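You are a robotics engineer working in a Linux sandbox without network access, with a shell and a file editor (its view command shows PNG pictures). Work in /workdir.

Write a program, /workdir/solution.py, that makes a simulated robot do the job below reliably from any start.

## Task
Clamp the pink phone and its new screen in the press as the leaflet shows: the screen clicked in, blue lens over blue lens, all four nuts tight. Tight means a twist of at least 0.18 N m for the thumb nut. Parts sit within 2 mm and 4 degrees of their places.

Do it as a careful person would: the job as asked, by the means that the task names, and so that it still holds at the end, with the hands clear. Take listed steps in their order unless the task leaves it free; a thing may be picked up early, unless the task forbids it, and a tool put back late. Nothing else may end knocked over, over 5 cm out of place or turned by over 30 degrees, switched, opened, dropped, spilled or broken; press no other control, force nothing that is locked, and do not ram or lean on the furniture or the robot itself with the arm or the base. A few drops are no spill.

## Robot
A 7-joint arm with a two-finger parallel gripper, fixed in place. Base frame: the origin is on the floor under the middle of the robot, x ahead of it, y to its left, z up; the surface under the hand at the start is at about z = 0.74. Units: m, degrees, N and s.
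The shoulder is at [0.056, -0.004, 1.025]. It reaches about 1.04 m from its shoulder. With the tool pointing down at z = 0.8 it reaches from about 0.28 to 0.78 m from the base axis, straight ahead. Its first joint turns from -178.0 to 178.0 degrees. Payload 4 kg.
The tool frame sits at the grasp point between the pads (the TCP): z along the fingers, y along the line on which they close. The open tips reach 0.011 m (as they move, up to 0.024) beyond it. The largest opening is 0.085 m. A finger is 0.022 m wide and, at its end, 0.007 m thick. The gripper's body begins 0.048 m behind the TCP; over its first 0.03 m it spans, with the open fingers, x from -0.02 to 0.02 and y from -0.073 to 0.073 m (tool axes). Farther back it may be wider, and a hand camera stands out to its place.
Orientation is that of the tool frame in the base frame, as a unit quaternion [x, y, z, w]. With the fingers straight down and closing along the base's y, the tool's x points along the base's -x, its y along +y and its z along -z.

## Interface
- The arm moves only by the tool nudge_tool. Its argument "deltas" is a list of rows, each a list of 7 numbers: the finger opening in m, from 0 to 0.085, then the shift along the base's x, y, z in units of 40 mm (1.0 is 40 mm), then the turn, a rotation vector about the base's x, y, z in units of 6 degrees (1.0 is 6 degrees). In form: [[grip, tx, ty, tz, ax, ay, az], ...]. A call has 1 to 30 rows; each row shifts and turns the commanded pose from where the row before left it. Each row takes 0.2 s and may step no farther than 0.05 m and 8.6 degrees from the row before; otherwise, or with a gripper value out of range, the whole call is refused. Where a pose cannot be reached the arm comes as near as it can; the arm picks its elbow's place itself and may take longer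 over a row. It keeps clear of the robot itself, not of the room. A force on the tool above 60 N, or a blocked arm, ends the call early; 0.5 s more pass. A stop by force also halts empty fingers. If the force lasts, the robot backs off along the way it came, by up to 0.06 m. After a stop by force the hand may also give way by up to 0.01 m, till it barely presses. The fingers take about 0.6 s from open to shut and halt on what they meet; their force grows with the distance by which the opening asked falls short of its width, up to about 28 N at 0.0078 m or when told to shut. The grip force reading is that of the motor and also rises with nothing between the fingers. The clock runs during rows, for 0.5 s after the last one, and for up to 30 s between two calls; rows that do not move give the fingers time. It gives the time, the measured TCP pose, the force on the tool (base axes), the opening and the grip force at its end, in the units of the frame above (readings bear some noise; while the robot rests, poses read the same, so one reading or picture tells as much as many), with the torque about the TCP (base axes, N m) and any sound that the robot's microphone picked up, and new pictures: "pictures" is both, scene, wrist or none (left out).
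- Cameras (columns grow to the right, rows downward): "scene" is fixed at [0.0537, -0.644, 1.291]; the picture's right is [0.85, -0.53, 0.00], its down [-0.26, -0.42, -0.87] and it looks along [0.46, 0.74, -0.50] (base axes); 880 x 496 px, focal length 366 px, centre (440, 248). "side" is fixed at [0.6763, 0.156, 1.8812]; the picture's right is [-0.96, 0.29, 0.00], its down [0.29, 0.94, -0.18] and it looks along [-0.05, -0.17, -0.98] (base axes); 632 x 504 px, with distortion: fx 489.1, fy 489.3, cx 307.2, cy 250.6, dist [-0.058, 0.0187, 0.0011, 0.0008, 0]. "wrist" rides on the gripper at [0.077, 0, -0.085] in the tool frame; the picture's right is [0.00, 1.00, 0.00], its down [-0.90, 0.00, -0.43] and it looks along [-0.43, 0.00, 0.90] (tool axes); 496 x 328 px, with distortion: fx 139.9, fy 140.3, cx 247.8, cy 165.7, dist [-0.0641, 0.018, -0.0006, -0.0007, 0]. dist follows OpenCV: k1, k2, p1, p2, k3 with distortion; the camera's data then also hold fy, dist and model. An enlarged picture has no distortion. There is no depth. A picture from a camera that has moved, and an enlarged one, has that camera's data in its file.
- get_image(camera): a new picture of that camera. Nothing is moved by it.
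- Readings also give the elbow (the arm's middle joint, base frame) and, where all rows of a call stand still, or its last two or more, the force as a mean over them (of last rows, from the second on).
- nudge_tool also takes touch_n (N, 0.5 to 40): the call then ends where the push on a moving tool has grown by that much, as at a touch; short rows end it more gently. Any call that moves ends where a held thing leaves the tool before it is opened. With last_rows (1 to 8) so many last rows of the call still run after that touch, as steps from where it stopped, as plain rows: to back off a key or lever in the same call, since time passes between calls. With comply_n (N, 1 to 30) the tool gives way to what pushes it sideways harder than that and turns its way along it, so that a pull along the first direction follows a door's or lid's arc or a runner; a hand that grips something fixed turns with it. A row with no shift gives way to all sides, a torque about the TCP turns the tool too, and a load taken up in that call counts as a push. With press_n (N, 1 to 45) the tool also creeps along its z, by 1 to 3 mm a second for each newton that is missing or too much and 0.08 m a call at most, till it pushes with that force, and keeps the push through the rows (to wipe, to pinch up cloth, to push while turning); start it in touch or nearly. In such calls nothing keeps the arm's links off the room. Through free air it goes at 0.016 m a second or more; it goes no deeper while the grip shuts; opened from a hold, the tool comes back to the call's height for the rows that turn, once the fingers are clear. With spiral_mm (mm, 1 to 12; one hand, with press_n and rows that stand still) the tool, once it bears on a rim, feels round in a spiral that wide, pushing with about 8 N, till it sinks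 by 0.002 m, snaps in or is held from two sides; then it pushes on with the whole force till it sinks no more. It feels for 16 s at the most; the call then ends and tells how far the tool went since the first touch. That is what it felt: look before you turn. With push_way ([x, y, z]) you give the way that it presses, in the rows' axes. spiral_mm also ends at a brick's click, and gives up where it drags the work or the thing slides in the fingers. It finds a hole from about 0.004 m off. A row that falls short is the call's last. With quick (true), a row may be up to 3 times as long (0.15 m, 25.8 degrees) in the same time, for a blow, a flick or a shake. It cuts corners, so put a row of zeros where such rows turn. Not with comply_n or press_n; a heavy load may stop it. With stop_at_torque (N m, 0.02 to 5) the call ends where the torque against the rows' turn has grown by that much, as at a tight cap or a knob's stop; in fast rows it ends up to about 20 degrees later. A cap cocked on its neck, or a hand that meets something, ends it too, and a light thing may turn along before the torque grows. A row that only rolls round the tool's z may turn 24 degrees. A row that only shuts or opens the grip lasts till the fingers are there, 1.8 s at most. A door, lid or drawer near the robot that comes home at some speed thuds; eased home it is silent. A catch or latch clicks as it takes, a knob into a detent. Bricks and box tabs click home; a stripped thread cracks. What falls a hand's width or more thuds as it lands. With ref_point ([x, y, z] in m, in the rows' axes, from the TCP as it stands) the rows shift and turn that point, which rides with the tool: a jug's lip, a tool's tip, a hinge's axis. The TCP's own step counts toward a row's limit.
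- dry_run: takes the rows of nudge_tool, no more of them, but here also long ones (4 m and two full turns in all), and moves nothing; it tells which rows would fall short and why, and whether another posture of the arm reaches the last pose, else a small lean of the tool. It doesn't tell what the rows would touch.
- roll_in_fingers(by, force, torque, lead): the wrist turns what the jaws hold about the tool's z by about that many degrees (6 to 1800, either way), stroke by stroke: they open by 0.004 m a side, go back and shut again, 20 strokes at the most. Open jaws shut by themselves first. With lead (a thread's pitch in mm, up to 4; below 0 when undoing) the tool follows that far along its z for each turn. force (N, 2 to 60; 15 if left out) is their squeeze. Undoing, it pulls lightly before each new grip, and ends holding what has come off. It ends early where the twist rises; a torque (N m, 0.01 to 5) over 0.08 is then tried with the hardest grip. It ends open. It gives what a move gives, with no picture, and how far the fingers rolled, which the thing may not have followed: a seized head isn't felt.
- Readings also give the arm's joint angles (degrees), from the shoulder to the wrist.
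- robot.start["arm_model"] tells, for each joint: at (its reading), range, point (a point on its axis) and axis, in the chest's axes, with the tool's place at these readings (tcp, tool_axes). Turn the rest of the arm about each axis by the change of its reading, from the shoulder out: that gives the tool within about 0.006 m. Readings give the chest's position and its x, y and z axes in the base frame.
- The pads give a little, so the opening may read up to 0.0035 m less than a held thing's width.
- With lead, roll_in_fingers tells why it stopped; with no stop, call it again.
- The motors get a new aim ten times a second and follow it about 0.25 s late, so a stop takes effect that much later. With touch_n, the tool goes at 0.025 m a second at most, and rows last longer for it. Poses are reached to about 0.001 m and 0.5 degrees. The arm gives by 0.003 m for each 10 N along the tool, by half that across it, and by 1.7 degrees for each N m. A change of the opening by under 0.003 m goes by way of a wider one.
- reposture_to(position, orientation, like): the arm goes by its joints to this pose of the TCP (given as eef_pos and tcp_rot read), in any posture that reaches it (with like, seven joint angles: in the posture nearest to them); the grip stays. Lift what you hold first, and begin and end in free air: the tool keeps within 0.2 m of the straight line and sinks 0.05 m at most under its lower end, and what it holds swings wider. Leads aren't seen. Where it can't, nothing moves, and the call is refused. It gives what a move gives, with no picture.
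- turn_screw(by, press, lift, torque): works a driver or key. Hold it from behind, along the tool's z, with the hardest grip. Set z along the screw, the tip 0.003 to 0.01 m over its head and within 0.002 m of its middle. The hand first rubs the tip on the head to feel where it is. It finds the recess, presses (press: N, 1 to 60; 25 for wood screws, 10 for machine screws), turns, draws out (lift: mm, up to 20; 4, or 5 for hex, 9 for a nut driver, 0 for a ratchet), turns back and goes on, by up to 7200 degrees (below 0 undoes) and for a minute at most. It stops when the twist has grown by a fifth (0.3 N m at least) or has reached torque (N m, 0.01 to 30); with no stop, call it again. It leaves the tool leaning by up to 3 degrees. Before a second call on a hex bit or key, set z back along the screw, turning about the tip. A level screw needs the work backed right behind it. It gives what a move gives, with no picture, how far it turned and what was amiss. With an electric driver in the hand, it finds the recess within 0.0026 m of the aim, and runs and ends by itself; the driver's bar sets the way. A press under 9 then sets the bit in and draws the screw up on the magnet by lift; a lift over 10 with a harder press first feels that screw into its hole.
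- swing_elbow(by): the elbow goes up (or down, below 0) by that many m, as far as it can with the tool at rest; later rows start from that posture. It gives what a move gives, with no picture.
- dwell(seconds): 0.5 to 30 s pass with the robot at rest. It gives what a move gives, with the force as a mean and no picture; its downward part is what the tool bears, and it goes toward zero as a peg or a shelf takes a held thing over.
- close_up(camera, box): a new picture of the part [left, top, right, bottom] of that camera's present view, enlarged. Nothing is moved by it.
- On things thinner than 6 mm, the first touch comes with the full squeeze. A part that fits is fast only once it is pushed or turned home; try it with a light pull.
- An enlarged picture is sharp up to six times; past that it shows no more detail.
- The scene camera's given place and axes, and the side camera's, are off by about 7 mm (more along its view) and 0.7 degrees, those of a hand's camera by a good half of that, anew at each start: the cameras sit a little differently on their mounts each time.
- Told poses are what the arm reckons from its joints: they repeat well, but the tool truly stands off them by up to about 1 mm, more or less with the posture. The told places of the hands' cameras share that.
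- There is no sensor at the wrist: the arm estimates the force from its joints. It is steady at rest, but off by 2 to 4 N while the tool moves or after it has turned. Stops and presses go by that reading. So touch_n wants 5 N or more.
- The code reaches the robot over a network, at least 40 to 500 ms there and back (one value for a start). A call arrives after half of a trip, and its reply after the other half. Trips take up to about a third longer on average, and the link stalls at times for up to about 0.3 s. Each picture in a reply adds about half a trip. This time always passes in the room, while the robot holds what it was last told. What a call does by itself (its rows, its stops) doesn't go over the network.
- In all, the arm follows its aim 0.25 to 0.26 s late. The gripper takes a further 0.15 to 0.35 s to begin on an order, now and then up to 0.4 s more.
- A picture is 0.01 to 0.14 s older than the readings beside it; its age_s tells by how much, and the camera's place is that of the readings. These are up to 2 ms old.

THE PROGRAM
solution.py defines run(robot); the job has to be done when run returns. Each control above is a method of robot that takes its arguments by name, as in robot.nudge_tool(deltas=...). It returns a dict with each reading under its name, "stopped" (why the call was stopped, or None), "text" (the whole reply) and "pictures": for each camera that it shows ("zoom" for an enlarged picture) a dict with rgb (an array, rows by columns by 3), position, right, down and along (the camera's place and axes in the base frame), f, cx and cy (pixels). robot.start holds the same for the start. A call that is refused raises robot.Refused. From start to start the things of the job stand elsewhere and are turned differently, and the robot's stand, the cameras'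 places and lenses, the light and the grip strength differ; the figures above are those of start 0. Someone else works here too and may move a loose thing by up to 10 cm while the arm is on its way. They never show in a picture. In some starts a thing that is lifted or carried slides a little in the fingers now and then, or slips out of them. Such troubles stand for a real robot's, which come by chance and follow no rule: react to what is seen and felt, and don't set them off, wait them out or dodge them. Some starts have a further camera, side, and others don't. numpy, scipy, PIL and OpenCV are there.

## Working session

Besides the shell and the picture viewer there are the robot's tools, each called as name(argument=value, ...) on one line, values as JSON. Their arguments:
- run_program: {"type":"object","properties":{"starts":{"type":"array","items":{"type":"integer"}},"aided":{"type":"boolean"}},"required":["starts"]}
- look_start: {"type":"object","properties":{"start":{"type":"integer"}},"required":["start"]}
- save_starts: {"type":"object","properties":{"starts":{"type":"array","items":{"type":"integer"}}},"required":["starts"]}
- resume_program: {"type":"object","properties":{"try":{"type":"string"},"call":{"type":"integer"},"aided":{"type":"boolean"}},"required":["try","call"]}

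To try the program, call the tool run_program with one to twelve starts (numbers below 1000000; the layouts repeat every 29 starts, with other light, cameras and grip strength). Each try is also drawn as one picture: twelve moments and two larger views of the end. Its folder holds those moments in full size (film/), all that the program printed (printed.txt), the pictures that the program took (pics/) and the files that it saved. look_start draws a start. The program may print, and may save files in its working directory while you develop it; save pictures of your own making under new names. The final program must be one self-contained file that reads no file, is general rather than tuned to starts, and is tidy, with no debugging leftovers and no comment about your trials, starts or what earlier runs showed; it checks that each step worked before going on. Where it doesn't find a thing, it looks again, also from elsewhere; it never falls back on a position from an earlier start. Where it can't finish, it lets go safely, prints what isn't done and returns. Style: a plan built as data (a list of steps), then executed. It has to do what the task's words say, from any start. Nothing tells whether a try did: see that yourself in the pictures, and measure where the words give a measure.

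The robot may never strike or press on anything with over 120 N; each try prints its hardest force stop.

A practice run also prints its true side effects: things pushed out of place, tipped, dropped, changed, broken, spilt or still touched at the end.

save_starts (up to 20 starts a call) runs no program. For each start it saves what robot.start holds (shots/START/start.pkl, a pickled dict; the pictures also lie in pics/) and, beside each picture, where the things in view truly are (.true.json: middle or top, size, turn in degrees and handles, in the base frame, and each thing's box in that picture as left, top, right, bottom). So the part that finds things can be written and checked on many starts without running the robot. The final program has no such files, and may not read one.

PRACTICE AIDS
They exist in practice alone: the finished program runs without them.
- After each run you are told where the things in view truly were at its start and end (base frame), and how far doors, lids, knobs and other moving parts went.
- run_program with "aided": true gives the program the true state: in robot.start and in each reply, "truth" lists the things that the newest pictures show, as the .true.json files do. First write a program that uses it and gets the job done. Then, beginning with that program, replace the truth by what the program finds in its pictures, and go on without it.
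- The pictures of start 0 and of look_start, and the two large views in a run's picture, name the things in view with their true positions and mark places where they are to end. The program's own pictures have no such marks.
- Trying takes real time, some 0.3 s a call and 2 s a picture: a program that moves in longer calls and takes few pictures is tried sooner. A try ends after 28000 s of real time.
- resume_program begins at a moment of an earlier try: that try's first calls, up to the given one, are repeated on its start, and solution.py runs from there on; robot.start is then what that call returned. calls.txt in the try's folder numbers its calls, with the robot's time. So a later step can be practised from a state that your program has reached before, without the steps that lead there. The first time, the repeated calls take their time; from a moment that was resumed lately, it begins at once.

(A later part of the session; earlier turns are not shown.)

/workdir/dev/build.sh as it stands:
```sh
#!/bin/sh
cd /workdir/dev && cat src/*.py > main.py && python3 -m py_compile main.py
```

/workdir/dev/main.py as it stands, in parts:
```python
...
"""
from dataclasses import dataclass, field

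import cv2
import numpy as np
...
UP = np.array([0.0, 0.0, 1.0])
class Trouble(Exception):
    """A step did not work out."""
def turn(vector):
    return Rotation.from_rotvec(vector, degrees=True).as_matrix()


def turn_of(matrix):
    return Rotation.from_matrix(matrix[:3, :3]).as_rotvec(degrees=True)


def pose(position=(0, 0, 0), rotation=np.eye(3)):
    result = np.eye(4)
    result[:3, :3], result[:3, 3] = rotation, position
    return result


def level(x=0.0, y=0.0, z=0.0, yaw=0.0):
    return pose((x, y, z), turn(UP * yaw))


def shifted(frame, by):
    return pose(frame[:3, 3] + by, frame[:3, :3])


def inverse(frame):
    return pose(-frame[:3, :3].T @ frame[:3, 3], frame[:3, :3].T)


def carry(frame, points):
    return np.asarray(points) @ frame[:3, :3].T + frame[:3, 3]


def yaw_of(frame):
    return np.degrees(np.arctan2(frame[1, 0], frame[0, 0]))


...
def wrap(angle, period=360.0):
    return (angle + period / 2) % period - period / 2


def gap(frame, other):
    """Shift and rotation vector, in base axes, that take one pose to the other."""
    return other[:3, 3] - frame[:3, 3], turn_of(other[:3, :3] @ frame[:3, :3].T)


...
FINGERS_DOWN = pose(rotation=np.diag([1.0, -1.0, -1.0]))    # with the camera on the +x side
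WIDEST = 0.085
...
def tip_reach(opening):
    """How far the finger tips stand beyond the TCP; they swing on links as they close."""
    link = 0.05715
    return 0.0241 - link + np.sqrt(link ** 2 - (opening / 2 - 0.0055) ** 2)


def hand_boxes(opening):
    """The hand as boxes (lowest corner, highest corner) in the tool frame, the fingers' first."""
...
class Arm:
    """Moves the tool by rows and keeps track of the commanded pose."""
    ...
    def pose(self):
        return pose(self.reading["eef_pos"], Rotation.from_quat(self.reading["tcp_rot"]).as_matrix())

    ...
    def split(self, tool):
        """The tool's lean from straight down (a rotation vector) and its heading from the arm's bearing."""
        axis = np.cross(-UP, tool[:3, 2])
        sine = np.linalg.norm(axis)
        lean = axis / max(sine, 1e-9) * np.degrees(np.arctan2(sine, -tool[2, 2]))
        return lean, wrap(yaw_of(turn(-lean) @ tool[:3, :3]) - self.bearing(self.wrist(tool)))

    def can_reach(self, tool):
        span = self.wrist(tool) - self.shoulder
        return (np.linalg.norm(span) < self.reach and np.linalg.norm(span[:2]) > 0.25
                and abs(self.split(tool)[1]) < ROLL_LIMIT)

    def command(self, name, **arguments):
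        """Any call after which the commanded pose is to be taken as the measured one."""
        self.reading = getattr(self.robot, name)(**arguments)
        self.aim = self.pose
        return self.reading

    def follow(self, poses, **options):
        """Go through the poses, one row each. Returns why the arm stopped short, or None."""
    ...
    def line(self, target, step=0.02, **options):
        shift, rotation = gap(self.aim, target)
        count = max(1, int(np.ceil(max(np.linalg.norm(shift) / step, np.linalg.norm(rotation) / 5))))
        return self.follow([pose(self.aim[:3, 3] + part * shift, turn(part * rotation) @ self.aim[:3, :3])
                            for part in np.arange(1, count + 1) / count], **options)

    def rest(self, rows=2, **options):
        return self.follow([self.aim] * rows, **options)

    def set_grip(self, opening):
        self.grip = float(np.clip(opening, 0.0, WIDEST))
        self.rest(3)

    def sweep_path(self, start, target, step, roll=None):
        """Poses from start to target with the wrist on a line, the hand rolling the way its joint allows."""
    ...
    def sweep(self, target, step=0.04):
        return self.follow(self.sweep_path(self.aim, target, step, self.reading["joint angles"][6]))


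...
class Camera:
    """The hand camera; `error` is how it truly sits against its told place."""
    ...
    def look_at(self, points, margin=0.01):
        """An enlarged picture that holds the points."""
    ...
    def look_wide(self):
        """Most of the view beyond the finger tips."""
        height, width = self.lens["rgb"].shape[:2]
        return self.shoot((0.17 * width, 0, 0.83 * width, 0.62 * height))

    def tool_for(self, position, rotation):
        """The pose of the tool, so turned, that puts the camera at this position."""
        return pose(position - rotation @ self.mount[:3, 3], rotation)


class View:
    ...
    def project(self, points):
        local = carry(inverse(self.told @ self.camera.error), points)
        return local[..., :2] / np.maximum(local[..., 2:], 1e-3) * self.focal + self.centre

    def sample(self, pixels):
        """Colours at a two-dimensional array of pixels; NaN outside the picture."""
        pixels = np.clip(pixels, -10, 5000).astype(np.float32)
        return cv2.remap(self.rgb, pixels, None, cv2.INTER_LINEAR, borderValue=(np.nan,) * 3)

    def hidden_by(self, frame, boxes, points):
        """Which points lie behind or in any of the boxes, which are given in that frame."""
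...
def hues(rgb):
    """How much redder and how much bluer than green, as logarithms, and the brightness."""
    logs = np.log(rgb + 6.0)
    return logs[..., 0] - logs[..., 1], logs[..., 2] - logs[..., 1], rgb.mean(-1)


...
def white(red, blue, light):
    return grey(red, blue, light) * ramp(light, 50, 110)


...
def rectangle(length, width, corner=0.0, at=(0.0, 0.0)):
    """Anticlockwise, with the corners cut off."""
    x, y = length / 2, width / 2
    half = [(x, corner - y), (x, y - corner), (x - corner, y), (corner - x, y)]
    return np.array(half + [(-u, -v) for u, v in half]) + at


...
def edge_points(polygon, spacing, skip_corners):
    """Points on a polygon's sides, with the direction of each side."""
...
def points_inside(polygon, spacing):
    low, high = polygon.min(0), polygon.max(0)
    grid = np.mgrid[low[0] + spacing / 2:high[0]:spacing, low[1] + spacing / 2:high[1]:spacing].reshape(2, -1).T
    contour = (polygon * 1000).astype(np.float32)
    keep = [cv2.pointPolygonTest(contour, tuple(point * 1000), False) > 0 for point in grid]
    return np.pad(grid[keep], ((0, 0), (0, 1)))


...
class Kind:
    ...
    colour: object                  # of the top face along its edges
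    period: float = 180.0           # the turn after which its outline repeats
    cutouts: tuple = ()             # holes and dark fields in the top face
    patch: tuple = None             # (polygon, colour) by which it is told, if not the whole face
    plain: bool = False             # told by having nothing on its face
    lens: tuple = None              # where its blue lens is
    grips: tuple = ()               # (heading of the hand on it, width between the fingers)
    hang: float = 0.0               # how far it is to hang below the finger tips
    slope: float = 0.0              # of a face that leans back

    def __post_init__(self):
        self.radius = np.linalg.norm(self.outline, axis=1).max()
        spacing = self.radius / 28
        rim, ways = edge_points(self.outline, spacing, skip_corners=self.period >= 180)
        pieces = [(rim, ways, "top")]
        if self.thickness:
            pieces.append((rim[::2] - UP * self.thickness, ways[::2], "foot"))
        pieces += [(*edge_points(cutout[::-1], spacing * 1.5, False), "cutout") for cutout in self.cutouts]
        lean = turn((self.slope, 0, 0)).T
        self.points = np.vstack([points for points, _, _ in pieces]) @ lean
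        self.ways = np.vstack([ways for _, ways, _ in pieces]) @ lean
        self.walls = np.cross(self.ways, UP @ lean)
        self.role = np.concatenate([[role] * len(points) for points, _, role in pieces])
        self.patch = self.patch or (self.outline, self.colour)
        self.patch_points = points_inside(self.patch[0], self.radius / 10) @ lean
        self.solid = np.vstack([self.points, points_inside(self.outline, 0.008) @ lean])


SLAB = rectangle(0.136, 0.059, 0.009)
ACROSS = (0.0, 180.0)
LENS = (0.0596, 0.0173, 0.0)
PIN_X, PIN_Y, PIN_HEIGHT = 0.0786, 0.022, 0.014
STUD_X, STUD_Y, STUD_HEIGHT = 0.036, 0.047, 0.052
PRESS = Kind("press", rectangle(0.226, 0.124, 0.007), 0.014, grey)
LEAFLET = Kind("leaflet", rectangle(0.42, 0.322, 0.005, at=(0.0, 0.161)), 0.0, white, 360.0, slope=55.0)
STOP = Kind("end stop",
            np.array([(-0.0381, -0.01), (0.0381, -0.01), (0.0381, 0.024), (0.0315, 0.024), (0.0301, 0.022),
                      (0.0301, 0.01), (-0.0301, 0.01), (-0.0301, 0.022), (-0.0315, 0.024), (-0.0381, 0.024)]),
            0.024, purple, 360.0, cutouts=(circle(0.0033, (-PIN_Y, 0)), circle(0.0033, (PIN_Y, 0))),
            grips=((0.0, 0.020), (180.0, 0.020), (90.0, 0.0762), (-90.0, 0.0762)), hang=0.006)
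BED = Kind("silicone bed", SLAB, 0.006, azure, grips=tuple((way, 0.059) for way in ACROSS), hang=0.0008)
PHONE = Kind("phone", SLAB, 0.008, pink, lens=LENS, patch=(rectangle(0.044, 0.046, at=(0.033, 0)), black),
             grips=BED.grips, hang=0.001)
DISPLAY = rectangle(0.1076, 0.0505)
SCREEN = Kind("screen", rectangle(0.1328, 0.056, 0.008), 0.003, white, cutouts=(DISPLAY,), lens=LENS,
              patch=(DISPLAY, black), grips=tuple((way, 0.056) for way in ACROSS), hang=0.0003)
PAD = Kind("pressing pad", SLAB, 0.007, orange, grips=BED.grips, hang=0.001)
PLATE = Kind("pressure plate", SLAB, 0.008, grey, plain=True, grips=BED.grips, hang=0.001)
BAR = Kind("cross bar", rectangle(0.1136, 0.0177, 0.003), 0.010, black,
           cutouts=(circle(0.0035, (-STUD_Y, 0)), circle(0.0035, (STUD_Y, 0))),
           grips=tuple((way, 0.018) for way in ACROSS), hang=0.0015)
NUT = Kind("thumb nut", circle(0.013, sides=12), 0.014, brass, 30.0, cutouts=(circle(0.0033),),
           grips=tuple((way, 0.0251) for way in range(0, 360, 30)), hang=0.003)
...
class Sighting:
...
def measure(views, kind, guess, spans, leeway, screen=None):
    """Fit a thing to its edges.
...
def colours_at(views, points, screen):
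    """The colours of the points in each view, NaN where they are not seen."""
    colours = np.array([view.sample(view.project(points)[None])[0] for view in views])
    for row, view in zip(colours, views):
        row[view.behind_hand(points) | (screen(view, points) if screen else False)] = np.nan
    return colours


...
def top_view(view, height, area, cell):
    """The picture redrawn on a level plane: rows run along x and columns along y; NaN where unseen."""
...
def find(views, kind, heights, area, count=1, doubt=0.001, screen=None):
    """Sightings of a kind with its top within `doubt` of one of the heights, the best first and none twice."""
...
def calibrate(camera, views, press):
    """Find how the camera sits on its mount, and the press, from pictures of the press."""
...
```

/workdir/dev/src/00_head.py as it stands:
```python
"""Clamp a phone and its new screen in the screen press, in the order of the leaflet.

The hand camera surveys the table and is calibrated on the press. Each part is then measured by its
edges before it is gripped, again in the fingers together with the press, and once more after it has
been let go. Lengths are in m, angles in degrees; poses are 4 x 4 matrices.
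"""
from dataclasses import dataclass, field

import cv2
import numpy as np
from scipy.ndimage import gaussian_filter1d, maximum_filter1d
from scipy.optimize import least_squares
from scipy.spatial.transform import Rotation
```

View /tmp/m.png

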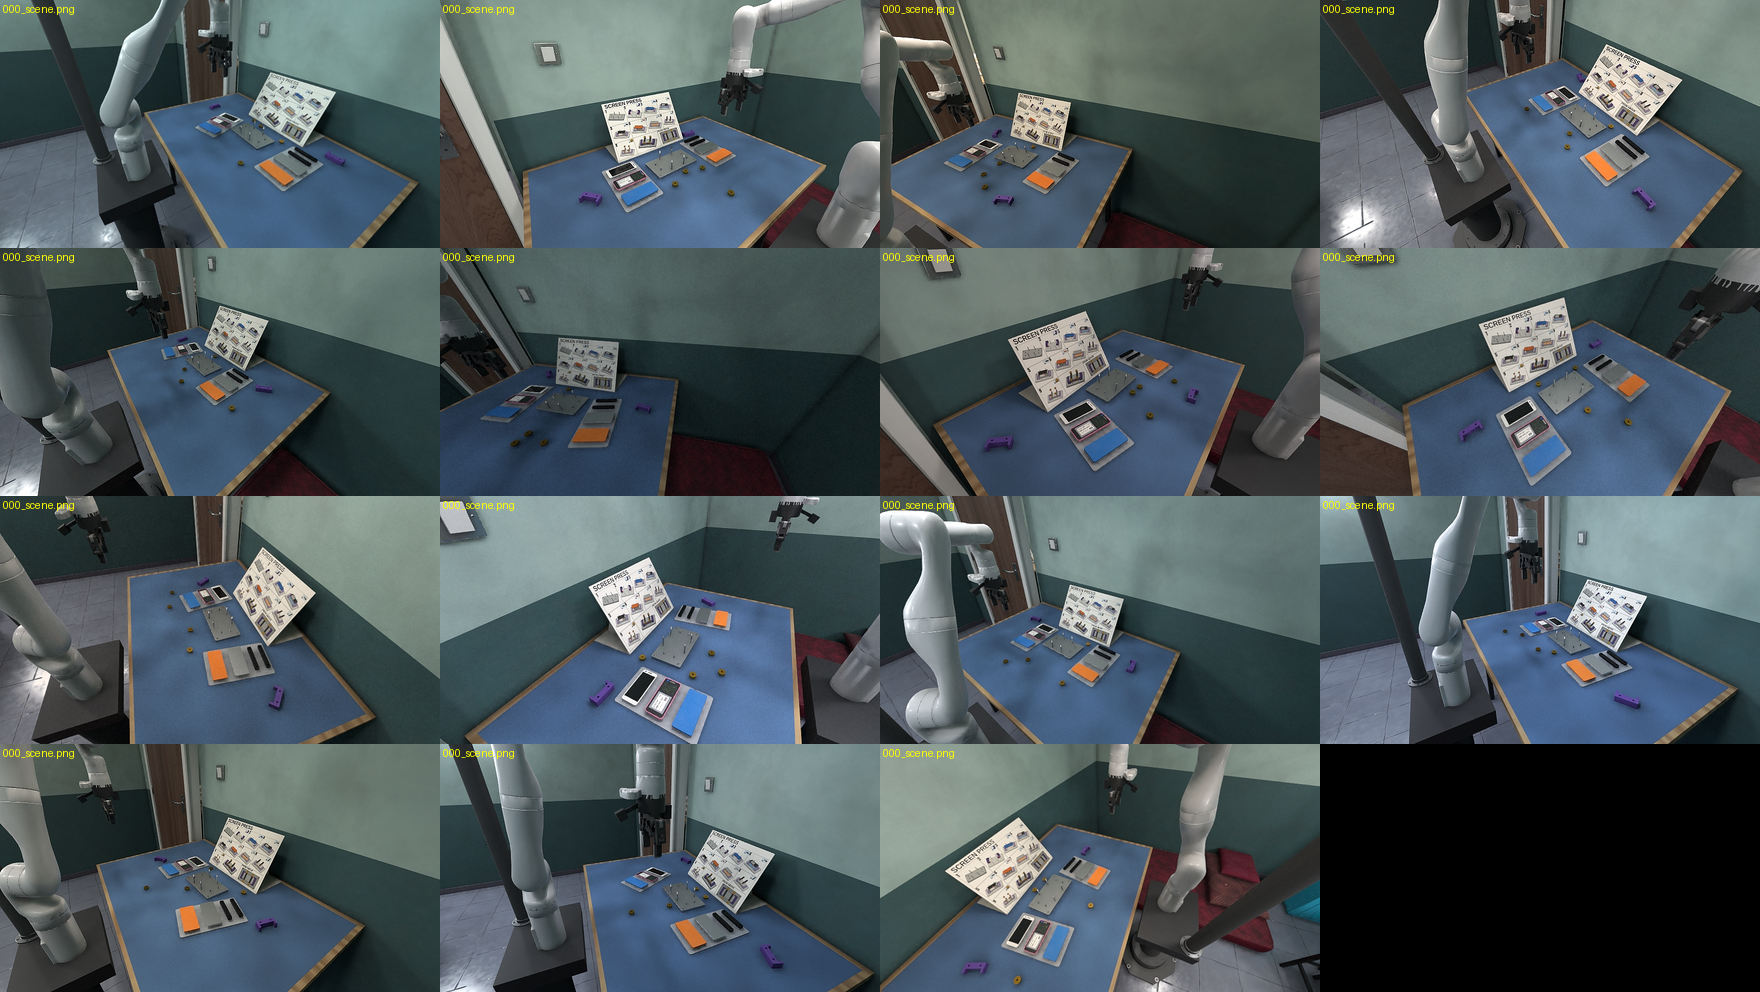

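```bash
cd /workdir/dev; python3 - <<'EOF'
import re
s=open('src/40_kinds.py').read()
s=s.replace('''    slope: float = 0.0              # of a face that leans back
''','''    slope: float = 0.0              # of a face that leans back
    blocks: tuple = ()              # (lowest, highest) corners of the areas that make it up, if not one
    rests: float = 0.0              # how high above the table it is laid out
''')
s=s.replace('''        self.solid = np.vstack([self.points, points_inside(self.outline, 0.008) @ lean])
''','''        self.solid = np.vstack([self.points, points_inside(self.outline, 0.01) @ lean])
        self.boxes = np.array([((*low, -self.thickness), (*high, 0.0))
                               for low, high in self.blocks or [(self.outline.min(0), self.outline.max(0))]])
''')
s=s.replace('''(-90.0, 0.0762)), hang=0.006)''','''(-90.0, 0.0762)), hang=0.006,
            blocks=(((-0.0381, -0.01), (0.0381, 0.01)), ((-0.0381, 0.01), (-0.0301, 0.024)),
                    ((0.0301, 0.01), (0.0381, 0.024))))''')
s=s.replace("hang=0.0008)","hang=0.001, rests=SPACER)").replace("grips=BED.grips, hang=0.001)","grips=BED.grips, hang=0.0015, rests=SPACER)").replace("hang=0.0003)","hang=0.0008, rests=SPACER)").replace("hang=0.0015)","hang=0.002, rests=SPACER)")
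s=s.replace("ACROSS = (0.0, 180.0)\n","ACROSS = (0.0, 180.0)\nSPACER = 0.011\n")
open('src/40_kinds.py','w').write(s)
EOF
cat > src/60_bench.py <<'EOF'


# ---------------------------------------------------------------- what is known of the table

TABLE_HEIGHT = 0.74
AREA = (0.1, 1.05, -0.7, 0.85)      # x and y limits of what is searched
CORNERS = np.array([(1, 1), (-1, -1), (1, -1), (-1, 1)])
POSTS = np.array([((x - 0.003, y - 0.003, 0.0), (x + 0.003, y + 0.003, height))
                  for place, height in (((STUD_X, STUD_Y), STUD_HEIGHT), ((PIN_X, PIN_Y), PIN_HEIGHT))
                  for x, y in CORNERS * place])
POST_POINTS = np.vstack([np.mgrid[low[0]:high[0]:2j, low[1]:high[1]:2j, 0:high[2]:7j].reshape(3, -1).T
                         for low, high in POSTS])
KIT = {STOP: 2, BED: 1, PHONE: 1, SCREEN: 1, PAD: 1, PLATE: 1, BAR: 2, NUT: 4}


def distance_to(boxes, points):
    """The least distance between any of the points and any of the boxes."""
    outside = np.maximum(np.maximum(boxes[:, :1] - points, points - boxes[:, 1:]), 0.0)
    return np.sqrt((outside ** 2).sum(2).min(initial=1.0))


def overlap(first, second):
    """Whether two things take up the same room."""
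    points = carry(inverse(first.pose) @ second.pose, second.kind.solid)
    inside = np.zeros(len(points), bool)
    for low, high in first.kind.boxes:
        inside |= ((points > low + (0.002, 0.002, -0.008)) & (points < high + (-0.002, -0.002, 0.003))).all(1)
    return inside.mean() > 0.15


class Bench:
    """The press, the leaflet and the parts, as last seen."""

    def __init__(self):
        self.press = self.leaflet = self.bare = self.cells = self.border = None
        self.loose, self.seated = [], []

    @property
    def table(self):
        return self.press[2, 3] - PRESS.thickness

    def cover(self, but=None):
        """A function that tells which points are hidden by the things other than one."""
        things = [(self.press, POSTS)] + [(part.pose, part.kind.boxes + ((0, 0, 0), (0, 0, -0.0005)))
                                          for part in self.loose + self.seated if part is not but]
        if self.leaflet is not None:
            things.append((self.leaflet @ pose(rotation=turn((LEAFLET.slope, 0, 0))),
                           LEAFLET.boxes + ((-0.004, -0.004, -0.004), (0.004, 0.004, 0.004))))

        def hidden(view, points):
            return np.any([view.hidden_by(frame, boxes, points) for frame, boxes in things], 0)
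        return hidden

    def clearance(self, tools, boxes, but=None):
        """The least distance of boxes that ride with the tool from the things, and from the table."""
        points = np.vstack([carry(self.press, POST_POINTS), carry(self.press, PRESS.solid),
                            carry(self.leaflet, LEAFLET.solid)]
                           + [carry(part.pose, part.kind.solid) for part in self.loose + self.seated if part is not but])
        least = 1.0
        for tool in tools:
            local = carry(inverse(tool), points)
            least = min(least, distance_to(boxes, local[(np.abs(local[:, :2]) < 0.16).all(1)]))
            lowest = np.minimum(boxes[:, 0] * tool[2, :3], boxes[:, 1] * tool[2, :3]).sum(1) + tool[2, 3]
            least = min(least, lowest[4:].min() - self.table - SPACER)
        return least

    def map_table(self, views):
        """Note where the table is bare, going by its colour around the press."""
        around = carry(self.press, edge_points(rectangle(0.26, 0.16), 0.005, False)[0] - UP * PRESS.thickness)
        own = np.nanmedian(np.array(hues(colours_at(views, around, None))[:2]).reshape(2, -1), 1)
        maps = [top_view(view, self.table, AREA, 0.005) for view in views]
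        red, blue, _ = hues(np.array([colours for colours, _ in maps]))
        bare = (np.hypot(red - own[0], blue - own[1]) < 0.17).any(0).astype(np.uint8)
        _, labels, stats, _ = cv2.connectedComponentsWithStats(cv2.morphologyEx(bare, cv2.MORPH_OPEN, np.ones((3, 3))))
        self.bare, self.cells = labels == 1 + stats[1:, cv2.CC_STAT_AREA].argmax(), maps[0][1]
        self.border = cv2.convexHull(self.cells[self.bare][:, :2].astype(np.float32))

    def on_table(self, frame):
        return cv2.pointPolygonTest(self.border, (frame[0, 3], frame[1, 3]), True) > 0.005

    def find_leaflet(self, views):
        face = np.mgrid[-0.2:0.2:9j, 0.01:0.31:7j, 0:1].reshape(3, -1).T
        ring = edge_points(rectangle(0.45, 0.352, at=(0.0, 0.161)), 0.04, False)[0]
        weights = np.r_[np.full(len(face), 1 / len(face)), np.full(len(ring), -1 / len(ring))]
        places = np.mgrid[0.4:0.95:0.015, -0.4:0.6:0.02, self.table:1:1].reshape(3, -1).T
        best = []
        for yaw in range(-120, -59, 6):
            shape = carry(level(yaw=yaw), np.vstack([face, ring]) @ turn((LEAFLET.slope, 0, 0)).T)
            tints = np.array([white(*hues(view.sample(view.project(places[:, None] + shape)))) for view in views])
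            scores = np.nansum(tints, 0) / np.maximum(np.isfinite(tints).sum(0), 1) @ weights
            best.append((scores.max(), *places[scores.argmax()], yaw))
        seen = measure(views, LEAFLET, level(*max(best)[1:]), (0.025, 0.02, 0.002, 2.0, 0.0, 6.0),
                       (0.05, 0.05, 0.002, 2.0, 0.2, 10.0))
        if seen.fit < 0.3:
            raise Trouble("the leaflet is not clearly seen")
        self.leaflet = seen.pose

    def take_stock(self, views):
        """Find all parts that are not yet in the press."""
        self.loose = []
        wanted = {kind: count - sum(part.kind is kind for part in self.seated) for kind, count in KIT.items()}
        sightings = [sighting for kind, count in wanted.items() if count
                     for sighting in find(views, kind, [self.table + kind.rests + kind.thickness], AREA, count,
                                          0.002, self.cover())]
        fixed = [Sighting(PRESS, self.press)] + self.seated
        for sighting in sorted(sightings, key=lambda sighting: -sighting.quality):
            if (wanted[sighting.kind] and sighting.quality > 0.3 and self.on_table(sighting.pose)
                    and not any(overlap(other, sighting) for other in fixed + self.loose)):
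                self.loose.append(sighting)
                wanted[sighting.kind] -= 1
EOF
cat > src/70_work.py <<'EOF'


# ---------------------------------------------------------------- the work

class Worker:
    def __init__(self, robot):
        self.robot = robot
        self.arm = Arm(robot)
        self.camera = Camera(robot, self.arm)
        self.bench = Bench()

    def lookout(self, bearing, height=0.40, distance=0.57):
        """A pose from which the camera overlooks the table at that bearing."""
        facing = turn(UP * bearing)
        rotation = facing @ turn((0, -10, 0)) @ turn(UP * 90) @ FINGERS_DOWN[:3, :3]
        position = np.r_[self.arm.shoulder[:2], TABLE_HEIGHT + height] + distance * facing[:, 0]
        return self.camera.tool_for(position, rotation)

    def survey(self, bearings=(-42, -22, -2, 18, 38)):
        views = []
        for bearing in bearings:
            self.arm.sweep(self.lookout(bearing))
            self.arm.rest(1)
            views.append(self.camera.look_wide())
        return views

    def get_ready(self):
        arm, bench = self.arm, self.bench
        first = self.lookout(-42)
        arm.command("reposture_to", position=first[:3, 3].tolist(),
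                    orientation=Rotation.from_matrix(first[:3, :3]).as_quat().tolist(),
                    like=[arm.bearing(first[:3, 3]), 35, 0, 60, 0, 80, 90])
        views = self.views = self.survey()
        seen = find(views, PRESS, [TABLE_HEIGHT + PRESS.thickness], AREA, doubt=0.01)
        if not seen or seen[0].quality < 0.4:
            raise Trouble("the press is not seen")
        press = level(*seen[0].pose[:2, 3], TABLE_HEIGHT + PRESS.thickness, wrap(yaw_of(seen[0].pose) + 90, 180) - 90)
        close = self.close = []
        for x, y, height, heading in ((0.05, -0.06, 0.16, 180), (0.03, 0.02, 0.11, 180), (0.06, -0.06, 0.11, 90),
                                      (-0.06, -0.06, 0.13, 90), (-0.05, -0.06, 0.16, 0), (-0.03, 0.02, 0.11, 0)):
            arm.sweep(press @ level(x, y, height, heading) @ FINGERS_DOWN)
            arm.rest(1)
            close.append(self.camera.look_at(carry(press, PRESS.points), 0.025))
        press = calibrate(self.camera, close, press)
        arm.grip = 0.0
        arm.line(press @ level(z=0.08) @ FINGERS_DOWN)
        arm.line(press @ level(z=tip_reach(0.0) + 0.012) @ FINGERS_DOWN)
        if not arm.line(press @ level(z=tip_reach(0.0) - 0.012) @ FINGERS_DOWN, 0.001, touch_n=6):
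            raise Trouble("the press is not felt")
        print("touch", arm.reading["text"])
        press[2, 3] = arm.pose[2, 3] - tip_reach(0.0)
        arm.line(press @ level(z=0.11) @ FINGERS_DOWN)
        bench.press = calibrate(self.camera, close, press)
        bench.map_table(views)
        bench.find_leaflet(views)
        bench.take_stock(views)
EOF
./build.sh
cat > /workdir/solution.py <<'EOF'
import sys,pickle,time,traceback
sys.path.insert(0,'/workdir/dev')
from main import *
np.set_printoptions(suppress=True,linewidth=200)
def run(robot):
    w=Worker(robot)
    try: w.get_ready()
    except Exception: traceback.print_exc(file=sys.stdout)
    print(w.arm.reading['time_s'],w.arm.reading['joint angles'])
    print('error',np.round(w.camera.error[:3,3]*1e3,1),np.round(turn_of(w.camera.error),2))
    w.camera.robot=None; w.camera.arm=None
    pickle.dump((w.views,w.close,w.bench.press),open('survey.pkl','wb'))
    print(w.bench.press[:3,3],w.bench.leaflet[:3,3],[(p.kind.name,round(p.quality,2)) for p in w.bench.loose])
EOF
```

```text
(no output)
```

run_program(starts=[0])

```text
start 0: the program ran to its end; ended at 52 s after 38 calls; force stops 0; side effects: none; picture: runs/007_start0/film.png
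truly, at the start (base frame, m): end stop middle [0.837, -0.378, 0.752], turned -176.0 degrees; end stop middle [0.651, 0.385, 0.752], turned 97.0 degrees; silicone bed middle [0.478, 0.146, 0.754], turned -74.0 degrees; pink phone body middle [0.563, 0.17, 0.755], turned -74.0 degrees; pressing pad middle [0.539, -0.301, 0.754], turned -88.0 degrees; pressure plate middle [0.627, -0.297, 0.755], turned -88.0 degrees; cross bar middle [0.693, -0.295, 0.756], turned -88.0 degrees; cross bar middle [0.741, -0.293, 0.756], turned -88.0 degrees; white phone screen middle [0.647, 0.195, 0.752], turned -74.0 degrees; thumb nut middle [0.748, 0.015, 0.747], turned 57.0 degrees; thumb nut middle [0.451, -0.18, 0.747], turned -130.0 degrees; thumb nut middle [0.76, 0.088, 0.747], turned 87.0 degrees; thumb nut middle [0.732, -0.159, 0.747], turned -105.0 degrees; phone parts board middle [0.563, 0.17, 0.745], turned -74.0 degrees
truly, at the end (base frame, m): end stop middle [0.837, -0.378, 0.752], turned -176.0 degrees; end stop middle [0.651, 0.385, 0.752], turned 97.0 degrees; silicone bed middle [0.478, 0.146, 0.754], turned -74.0 degrees; pink phone body middle [0.563, 0.17, 0.755], turned -74.0 degrees; pressing pad middle [0.539, -0.301, 0.754], turned -88.0 degrees; pressure plate middle [0.627, -0.297, 0.755], turned -88.0 degrees; cross bar middle [0.693, -0.295, 0.756], turned -88.0 degrees; cross bar middle [0.741, -0.293, 0.756], turned -88.0 degrees; white phone screen middle [0.647, 0.195, 0.752], turned -74.0 degrees; thumb nut middle [0.748, 0.015, 0.747], turned 57.0 degrees; thumb nut middle [0.451, -0.18, 0.747], turned -130.0 degrees; thumb nut middle [0.76, 0.088, 0.747], turned 87.0 degrees; thumb nut middle [0.732, -0.159, 0.747], turned -105.0 degrees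; screen press leaflet middle [0.889, -0.03, 0.873], turned -90.0 degrees; phone parts board middle [0.563, 0.17, 0.745], turned -74.0 degrees; press parts board middle [0.627, -0.297, 0.745], turned -88.0 degrees
touch time_s: 50.6
eef_pos: [0.641, -0.0292, 0.7779]
tcp_rot: [-0.707, 0.708, 0.004, 0.001]
contact_force: [0.8, 0.5, 0.5]
torque: [-0.07, 0.04, 0.02]
grip_width: 0.0
gripper_force: 22.6
joint angles: [10.1, 54.3, 25.8, 75.9, -25.8, 55.7, -69.1]
elbow: [0.399, 0.054, 1.268]
joints allow a turn about the tool's z of: [120.0, -300.0]
chest position: [-0.0, -0.0, 1.0248]
chest axes: [[1.0, 0.0, 0.0], [0.0, 1.0, 0.0], [0.0, 0.0, 1.0]]
stopped in row 17: the force on the tool changed by as much as was asked; the commanded pose now lies on the row's line, as far along as the tool got
52.3 [11.2, 47.4, 28.0, 72.7, -22.4, 65.1, -71.2]
error [1.6 0.4 9.9] [-0.26 -0.48  0.19]
[ 0.63970408 -0.02950422  0.75406528] [ 0.79398835 -0.02906461  0.74076547] [('end stop', np.float64(1.0)), ('silicone bed', np.float64(1.0)), ('screen', np.float64(1.0)), ('pressing pad', np.float64(1.0)), ('thumb nut', np.float64(1.0)), ('thumb nut', np.float64(1.0)), ('thumb nut', np.float64(1.0)), ('thumb nut', np.float64(1.0)), ('pressure plate', np.float64(1.0)), ('end stop', np.float64(0.98)), ('phone', np.float64(0.95)), ('cross bar', np.float64(0.93)), ('cross bar', np.float64(0.85))]
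```

```bash
cd /workdir/dev; python3 - <<'EOF'
s=open('src/20_arm.py').read()
s=s.replace('''    def set_grip(self, opening):''','''    def settle(self, target, tries=6):
        """Bring the measured pose onto the target; the joints stick a little."""
        for _ in range(tries):
            shift, rotation = gap(self.pose, target)
            if np.linalg.norm(shift) < 0.0003 and np.linalg.norm(rotation) < 0.2:
                return
            self.line(pose(self.aim[:3, 3] + 0.8 * shift, turn(0.8 * rotation) @ self.aim[:3, :3]))

    def set_grip(self, opening):''')
open('src/20_arm.py','w').write(s)
EOF
cat > src/65_grip.py <<'EOF'


# ---------------------------------------------------------------- ways to hold a part

@dataclass
class Grip:
    """A pinch across a part. The hand may lean about the line on which the fingers close, and come in
    twisted, so that the part turns as they close."""
    kind: Kind
    heading: float
    width: float
    lean: float = 0.0
    twist: float = 0.0

    @property
    def opening(self):
        return min(WIDEST, self.width + 0.014 + 0.05 * np.tan(np.radians(abs(self.twist))))

    @property
    def hold(self):
        """The tool in the part's frame once the fingers are shut."""
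        rotation = turn(UP * self.heading) @ FINGERS_DOWN[:3, :3] @ turn((0, self.lean, 0))
        tip = UP * (self.kind.hang - self.kind.thickness)
        return pose(tip - rotation[:, 2] * tip_reach(self.width), rotation)

    def tool(self, frame, table):
        """Where the tool takes a part that lies at this pose, its finger tips clear of the table."""
        tool = frame @ level(yaw=self.twist) @ self.hold
        lowest = carry(tool, [(side * 0.011, 0, tip_reach(self.width)) for side in (-1, 1)])[:, 2].min()
        return shifted(tool, UP * max(0.0, table + min(0.004, frame[2, 3] - table - 0.002) - lowest))


def upright_grips(kind):
    return [Grip(kind, heading, width) for heading, width in kind.grips]


def leaning_grips(kind):
    """All grips, the plainest first."""
    grips = [Grip(kind, heading, width, lean, twist) for heading, width in kind.grips for lean in range(-54, 55, 3)
             for twist in ((0, -10, 10, -20, 20) if width < 0.025 else (0,))]
    return sorted(grips, key=lambda grip: abs(grip.lean) + 0.8 * abs(grip.twist))
EOF
python3 - <<'EOF'
s=open('/workdir/dev/src/70_work.py').read()
s=s.replace('''        self.bench = Bench()
''','''        self.bench = Bench()
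        self.held = self.in_hand = self.width = None
''')
s=s.replace('''        print("touch", arm.reading["text"])
''','')
s+='''
    # -- moving about

    def travel(self, target):
        """Up, over the things and down to the target."""
        arm, bench = self.arm, self.bench
        boxes = hand_boxes(max(arm.grip, arm.opening))
        if self.held:
            points = carry(self.in_hand, self.held.kind.points)
            boxes = np.vstack([[(points.min(0), points.max(0))], boxes])
        for rise, pull in sorted(product((0.08, 0.115, 0.16, 0.22, 0.3), (0.0, 0.05, 0.1, 0.16)), key=sum):
            ups = [shifted(end, UP * max(0.0, bench.table + rise - end[2, 3])) for end in (arm.aim, target)]
            pulled = [shifted(up, -pull * turn(UP * arm.bearing(up[:3, 3]))[:, 0]) for up in ups]
            stations = [ups[0], *pulled, ups[1]] if pull else ups
            path = [tool for start, end in zip(stations, stations[1:])
                    for tool in arm.sweep_path(start, end, 0.04, arm.split(start)[1])]
            if bench.clearance(path, boxes, self.held) > 0.012:
                break
        else:
            raise Trouble("there is no free way for the hand")
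        self.expect(arm.line(ups[0]) or arm.follow(path) or arm.line(target))

    def expect(self, stopped):
        if stopped:
            raise Trouble(f"the arm stopped: {stopped}")

    def fits(self, tool, opening, but=None, room=0.003):
        """Whether the hand can come down to this pose."""
        return (self.arm.can_reach(tool) and self.bench.clearance(
            [shifted(tool, UP * rise) for rise in (0.0, 0.02, 0.04, 0.07)], hand_boxes(opening), but) > room)

    # -- looking

    def inspect(self, part, shift=0.008, lift=0.001, lean=0.3):
        """Measure a part that lies near where it is thought to be."""
        view = self.camera.look_at(carry(part.pose, part.kind.points), 0.006 + shift)
        spin = min(15.0, np.degrees(shift / part.kind.radius))
        seen = measure([view], part.kind, part.pose, (shift, shift, lift, lean, lean, spin),
                       (0.02, 0.02, lift, lean, lean, 20.0), self.bench.cover(part))
        if seen.quality < 0.4:
            raise Trouble(f"the {part.kind.name} is not where it was expected")
        part.pose = seen.pose

    def look_in_hand(self):
        """Measure the held part, which may have slid, and the press in one picture; returns the press."""
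        arm, bench, part = self.arm, self.bench, self.held
        part.pose = arm.pose @ self.in_hand
        view = self.camera.look_at(np.vstack([carry(part.pose, part.kind.points),
                                              carry(bench.press, PRESS.points)]), 0.005)
        across = np.abs(self.in_hand[1, :2]) if part.kind is not NUT else np.zeros(2)
        spans = np.r_[0.008 - 0.007 * across, 0.004, 0.5 + 6 * across, 1.0]
        seen = measure([view], part.kind, part.pose, spans, spans / 2, bench.cover(part))
        if seen.quality < 0.4:
            raise Trouble(f"the {part.kind.name} is not seen in the fingers")
        part.pose, self.in_hand = seen.pose, inverse(view.tool) @ seen.pose
        press = measure([view], PRESS, bench.press, (0.002, 0.002, 0.001, 0, 0, 0.5),
                        (0.001, 0.001, 0.0003, 0.05, 0.05, 0.3), bench.cover())
        return press.pose if press.fit > 0.4 else bench.press

    # -- picking up and setting down

    def pick(self, part, grip):
        arm, table = self.arm, self.bench.table
        arm.grip = grip.opening
        self.travel(shifted(grip.tool(part.pose, table), UP * (part.kind.thickness + 0.025)))
        self.inspect(part)
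        tool = grip.tool(part.pose, table)
        self.expect(arm.line(shifted(tool, UP * (part.kind.thickness + 0.008))) or arm.line(tool, 0.004, touch_n=10))
        arm.settle(tool)
        self.in_hand = inverse(arm.pose) @ part.pose @ level(yaw=grip.twist)
        arm.set_grip(grip.width - 0.009)
        self.held, self.width = part, grip.width
        self.check_hold()
        self.expect(arm.line(shifted(arm.aim, UP * 0.03), 0.01))
        self.check_hold()

    def check_hold(self):
        if not -0.005 < self.arm.opening - self.width < 0.002:
            raise Trouble(f"the {self.held.kind.name} is not in the fingers")

    def let_go(self, rise=0.035):
        arm = self.arm
        self.held.pose = arm.pose @ self.in_hand
        self.held = None
        arm.set_grip(self.width + 0.01)
        arm.line(shifted(arm.aim, UP * rise), 0.01)

    def free_spots(self, part):
        """Poses for the held part on the bare table in easy reach, the nearest first."""
        bench, kind = self.bench, part.kind
        room = cv2.distanceTransform(bench.bare.astype(np.uint8), cv2.DIST_L2, 5) * 0.005
        spots = bench.cells[::3, ::3][room[::3, ::3] > kind.radius + 0.015]
        spots = spots[np.abs(np.linalg.norm(spots[:, :2] - self.arm.shoulder[:2], axis=1) - 0.52) < 0.13]
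        for other in bench.loose:
            if other is not part:
                apart = np.linalg.norm(spots[:, :2] - other.pose[:2, 3], axis=1)
                spots = spots[apart > kind.radius + other.kind.radius + 0.015]
        for spot in spots[np.argsort(np.linalg.norm(spots - part.pose[:3, 3], axis=1))]:
            for swing in (0, -30, 30, -60, 60):
                yield level(*spot[:2], bench.table + kind.thickness, yaw_of(part.pose) + swing)

    def put_aside(self, suits=lambda frame: True):
        arm, part = self.arm, self.held
        for spot in self.free_spots(part):
            tool = spot @ inverse(self.in_hand)
            if self.fits(tool, self.width + 0.01, part) and suits(spot):
                break
        else:
            raise Trouble(f"there is no room to put the {part.kind.name} down")
        self.travel(shifted(tool, UP * 0.015))
        self.check_hold()
        arm.line(shifted(tool, -UP * 0.003), 0.002, touch_n=6)
        self.let_go()
        part.pose = spot

    def upright_way(self, part, frame, goals):
        """The best upright grip on a part at this pose, with the goal that it can be brought to."""
        ways = []
        for grip, goal in product(upright_grips(part.kind), goals):
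            tools = [grip.tool(frame, self.bench.table), goal @ grip.hold]
            if self.fits(tools[0], grip.opening, part) and self.fits(tools[1], grip.width + 0.01, part, -1.0):
                room = self.bench.clearance(tools[:1], hand_boxes(grip.opening), part)
                roll = sum(abs(self.arm.split(tool)[1]) for tool in tools)
                ways.append((roll / 100 - min(room, 0.01) * 300 + grip.width * 20, len(ways), grip, goal))
        return min(ways)[2:] if ways else None

    def fetch(self, kind, goals):
        """Take a part of this kind with the hand upright, by way of a nearer spot if need be."""
        arm, bench = self.arm, self.bench
        parts = [part for part in bench.loose if part.kind is kind]
        if not parts:
            raise Trouble(f"no {kind.name} is to be seen")
        part = min(parts, key=lambda part: (not self.upright_way(part, part.pose, goals),
                                            np.linalg.norm(part.pose[:3, 3] - arm.shoulder)))
        if not self.upright_way(part, part.pose, goals):
            grip = next((grip for grip in leaning_grips(kind)
                         if self.fits(grip.tool(part.pose, bench.table), grip.opening, part)), None)
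            if not grip:
                raise Trouble(f"the {kind.name} cannot be reached")
            self.pick(part, grip)
            self.put_aside(lambda spot: self.upright_way(part, spot, goals))
        grip, goal = self.upright_way(part, part.pose, goals)
        self.pick(part, grip)
        return goal

    # -- building up the press

    def line_up(self, place, rise):
        """Hold the part that high above its place in the press; returns the tool's pose with the part home."""
        arm = self.arm
        self.expect(arm.line(shifted(self.bench.press @ place @ inverse(self.in_hand), UP * rise), 0.01))
        self.check_hold()
        return self.look_in_hand() @ place @ inverse(self.in_hand)

    def seat(self, kind, place, rim):
        arm, bench = self.arm, self.bench
        turns = [0.0] if kind.lens else np.arange(0.0, 360.0, kind.period)
        place = inverse(bench.press) @ self.fetch(kind, [bench.press @ place @ level(yaw=yaw) for yaw in turns])
        part, bottom = self.held, place[2, 3] - kind.thickness
        depth, over = rim - bottom, STUD_HEIGHT + 0.02 - bottom
        self.travel(shifted(bench.press @ place @ inverse(self.in_hand), UP * over))
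        self.line_up(place, over)
        home = self.line_up(place, depth + 0.004)
        arm.settle(shifted(home, UP * (depth + 0.0015)))
        arm.line(shifted(arm.aim, -UP * (depth + 0.005)), 0.002, touch_n=6)
        print("stop at", np.round(gap(home, arm.pose)[0] * 1e3, 2), np.round(gap(home, arm.pose)[1], 2))
        if arm.pose[2, 3] - home[2, 3] > 0.0015:
            arm.rest(2, press_n=12, spiral_mm=3)
            print("spiral", np.round(gap(home, arm.pose)[0] * 1e3, 2), arm.reading["text"])
        self.let_go()
        self.inspect(part, 0.003, 0.003, 2.0)
        print("placed", np.round(gap(bench.press @ place, part.pose)[0] * 1e3, 2), np.round(gap(bench.press @ place, part.pose)[1], 2))
        bench.loose.remove(part)
        bench.seated.append(part)
'''
open('/workdir/dev/src/70_work.py','w').write(s)
s=open('/workdir/dev/src/00_head.py').read()
s=s.replace("from dataclasses import dataclass, field\n","from dataclasses import dataclass\nfrom itertools import product\n")
open('/workdir/dev/src/00_head.py','w').write(s)
EOF
cat > src/80_plan.py <<'EOF'


# ---------------------------------------------------------------- the plan

PLAN = [
    ("survey the table", Worker.get_ready),
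    ("set the first end stop", Worker.seat, STOP, level(PIN_X, 0, 0.024, 90), PIN_HEIGHT),
    ("set the second end stop", Worker.seat, STOP, level(-PIN_X, 0, 0.024, -90), PIN_HEIGHT),
    ("lay in the bed", Worker.seat, BED, level(z=0.006), 0.024),
    ("lay in the phone", Worker.seat, PHONE, level(z=0.014), 0.024),
]
EOF
cat > harness.py <<'EOF'
"""dev only: logging, state saving and resuming"""
import sys,pickle,time,traceback,copy
import numpy as np
import main
from main import *
np.set_printoptions(suppress=True,linewidth=200)
KINDS={k.name:k for k in [PRESS,LEAFLET,*KIT]}
def mm(v): return np.round(np.asarray(v)*1e3,1)
class Proxy:
    def __init__(s,robot,base=0): s.r=robot; s.start=robot.start; s.Refused=robot.Refused; s.n=base; s.log=open('trace.txt','w'); s.last=robot.start
    def __getattr__(s,name):
        f=getattr(s.r,name)
        def call(**k):
            r=f(**k); s.n+=1
            a={x:(len(y) if x=='deltas' else y) for x,y in k.items()}
            if 'eef_pos' in r:
                s.last=r
                extra={x:y for x,y in r.items() if x not in ('time_s','eef_pos','tcp_rot','contact_force','torque','grip_width','gripper_force','joint angles','elbow','chest position','chest axes','text','pictures','stopped','truth') and not x.startswith('joints allow') and not x.startswith('stopped in')}
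                s.log.write(f"{s.n} {name} {a} t={r['time_s']} p={r['eef_pos']} F={r['contact_force']} w={r['grip_width']} j={np.round(r['joint angles']).astype(int).tolist()} {(r['stopped'] or '')[:60]} {extra or ''}\n")
            else: s.log.write(f"{s.n} {name} {a}\n")
            s.log.flush()
            return r
        return call
class Cam: pass
def strip(view):
    v=copy.copy(view); v.camera=Cam(); v.camera.error=view.camera.error.copy(); v.camera.mount=view.camera.mount; v.rgb=v.rgb.astype(np.uint8); return v
def dump_bench(b):
    d=dict(vars(b)); 
    for k in ('loose','seated'): d[k]=[(p.kind.name,p.pose.copy(),p.fit,p.looks) for p in d[k]]
    return d
def load_bench(d):
    b=Bench(); vars(b).update(d)
    for k in ('loose','seated'): setattr(b,k,[Sighting(KINDS[n],P,f,l) for n,P,f,l in d[k]])
    return b
def setup(robot,state=None):
    st=pickle.load(open(state,'rb')) if state else None
    if st:
        robot.start.setdefault('pictures',{})
        for k in ('arm_model',): robot.start[k]=st['start'][k]
        robot.start['pictures']=dict(robot.start.get('pictures') or {}); robot.start['pictures']['wrist']=st['start']['pictures']['wrist']
    px=Proxy(robot,st['calls'] if st else 0); w=Worker(px)
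    w.first=st['start'] if st else {k:robot.start[k] for k in ('arm_model','pictures')}
    if st:
        w.camera.error,w.camera.mount=st['error'],st['mount']; w.bench=load_bench(st['bench']); w.arm.aim=st['aim']; w.arm.grip=st['grip']
    orig=main.measure; w.records=[]
    def measure(views,kind,guess,spans,leeway,screen=None):
        r=orig(views,kind,guess,spans,leeway,screen)
        who=sys._getframe(1).f_code.co_name
        if who not in ('<listcomp>','find','calibrate'):
            d=inverse(guess)@r.pose
            px.log.write(f"   measure#{len(w.records)} {who} {kind.name} fit={r.fit:.2f} looks={r.looks:.2f} d={mm(d[:3,3])} r={np.round(turn_of(d),2)}\n")
            pickle.dump(dict(views=[strip(v) for v in views],kind=kind.name,guess=guess,spans=spans,leeway=leeway,pose=r.pose,bench=dump_bench(w.bench)|dict(bare=None,cells=None),call=px.n),open(f'm{len(w.records):03d}.pkl','wb'))
            w.records.append(0)
        return r
    main.measure=measure
    return w,px
def save(w,px,name):
    pickle.dump(dict(start=w.first,calls=px.n,error=w.camera.error,mount=w.camera.mount,bench=dump_bench(w.bench),aim=w.arm.aim,grip=w.arm.grip),open(f'state_{name}.pkl','wb'))
def steps(robot,state=None,first=0,last=99):
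    w,px=setup(robot,state)
    for i,(title,action,*args) in enumerate(PLAN):
        if not first<=i<=last: continue
        px.log.write(f'== {i} {title}\n')
        try: action(w,*args)
        except Exception:
            traceback.print_exc(file=sys.stdout,limit=-3); break
        save(w,px,i+1); print(f'== {i} {title} done; state_{i+1} at call {px.n}')
    return w,px
EOF
./build.sh
cat > /workdir/solution.py <<'EOF'
import sys
sys.path.insert(0,'/workdir/dev')
from harness import *
def run(robot):
    steps(robot)
EOF
```

```text
(no output)
```

run_program(starts=[0])

```text
start 0: the program ran to its end; ended at 263 s after 179 calls; force stops 0; side effects: none; picture: runs/008_start0/film.png
truly, at the start (base frame, m): end stop middle [0.837, -0.378, 0.752], turned -176.0 degrees; end stop middle [0.651, 0.385, 0.752], turned 97.0 degrees; silicone bed middle [0.478, 0.146, 0.754], turned -74.0 degrees; pink phone body middle [0.563, 0.17, 0.755], turned -74.0 degrees; pressing pad middle [0.539, -0.301, 0.754], turned -88.0 degrees; pressure plate middle [0.627, -0.297, 0.755], turned -88.0 degrees; cross bar middle [0.693, -0.295, 0.756], turned -88.0 degrees; cross bar middle [0.741, -0.293, 0.756], turned -88.0 degrees; white phone screen middle [0.647, 0.195, 0.752], turned -74.0 degrees; thumb nut middle [0.748, 0.015, 0.747], turned 57.0 degrees; thumb nut middle [0.451, -0.18, 0.747], turned -130.0 degrees; thumb nut middle [0.76, 0.088, 0.747], turned 87.0 degrees; thumb nut middle [0.732, -0.159, 0.747], turned -105.0 degrees; phone parts board middle [0.563, 0.17, 0.745], turned -74.0 degrees
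truly, at the end (base frame, m): end stop middle [0.64, 0.041, 0.766], turned 90.0 degrees; end stop middle [0.64, -0.102, 0.766], turned -90.0 degrees; silicone bed middle [0.641, -0.03, 0.757], turned 90.0 degrees; pink phone body middle [0.641, -0.031, 0.764], turned -90.0 degrees; pressing pad middle [0.539, -0.301, 0.754], turned -88.0 degrees; pressure plate middle [0.627, -0.297, 0.755], turned -88.0 degrees; cross bar middle [0.693, -0.295, 0.756], turned -88.0 degrees; cross bar middle [0.741, -0.293, 0.756], turned -88.0 degrees; white phone screen middle [0.647, 0.195, 0.752], turned -74.0 degrees; thumb nut middle [0.748, 0.015, 0.747], turned 57.0 degrees; thumb nut middle [0.451, -0.18, 0.747], turned -130.0 degrees; thumb nut middle [0.76, 0.088, 0.747], turned 87.0 degrees; thumb nut middle [0.732, -0.159, 0.747], turned -105.0 degrees; phone parts board middle [0.563, 0.17, 0.745], turned -74.0 degrees; screen press leaflet middle [0.889, -0.03, 0.873], turned -90.0 degrees; press parts board middle [0.627, -0.297, 0.745], turned -88.0 degrees
== 0 survey the table done; state_1 at call 38
stop at [-0.08  0.19 -0.18] [0.29 0.26 0.44]
placed [ 0.59  0.25 -0.23] [0.08 0.23 0.54]
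== 1 set the first end stop done; state_2 at call 69
stop at [ 0.44 -0.77 -0.14] [ 0.37 -0.08 -0.27]
placed [ 0.17 -0.21  0.26] [ 0.87 -0.24 -0.23]
== 2 set the second end stop done; state_3 at call 116
stop at [ 0.42  0.12 23.58] [-0.    0.04 -0.19]
spiral [ 0.42 -0.38 -0.22] time_s: 225.2
eef_pos: [0.6404, -0.0312, 0.7731]
tcp_rot: [0.708, -0.707, 0.001, -0.001]
contact_force: [0.1, 0.8, 1.0]
mean force: [-0.51, 1.79, 5.25]
torque: [-0.03, 0.09, -0.04]
grip_width: 0.0589
gripper_force: 27.1
joint angles: [9.9, 54.4, 25.1, 76.6, -25.1, 54.4, -69.2]
elbow: [0.4, 0.0528, 1.267]
joints allow a turn about the tool's z of: [130.0, -300.0]
the tool went since the first touch: [-0.0002, 0.0, -0.0222]
chest position: [-0.0, -0.0, 1.0248]
chest axes: [[1.0, 0.0, 0.0], [0.0, 1.0, 0.0], [0.0, 0.0, 1.0]]
stopped in row 2: it sank and bears again, or is held from two sides; the commanded pose is now the measured one
placed [ 1.16 -0.31 -0.25] [0.48 0.13 0.05]
== 3 lay in the bed done; state_4 at call 148
stop at [ 0.65 -0.3  -1.18] [ 0.13 -0.23  0.14]
placed [ 0.71 -1.49  0.67] [0.29 0.09 0.01]
== 4 lay in the phone done; state_5 at call 179
```

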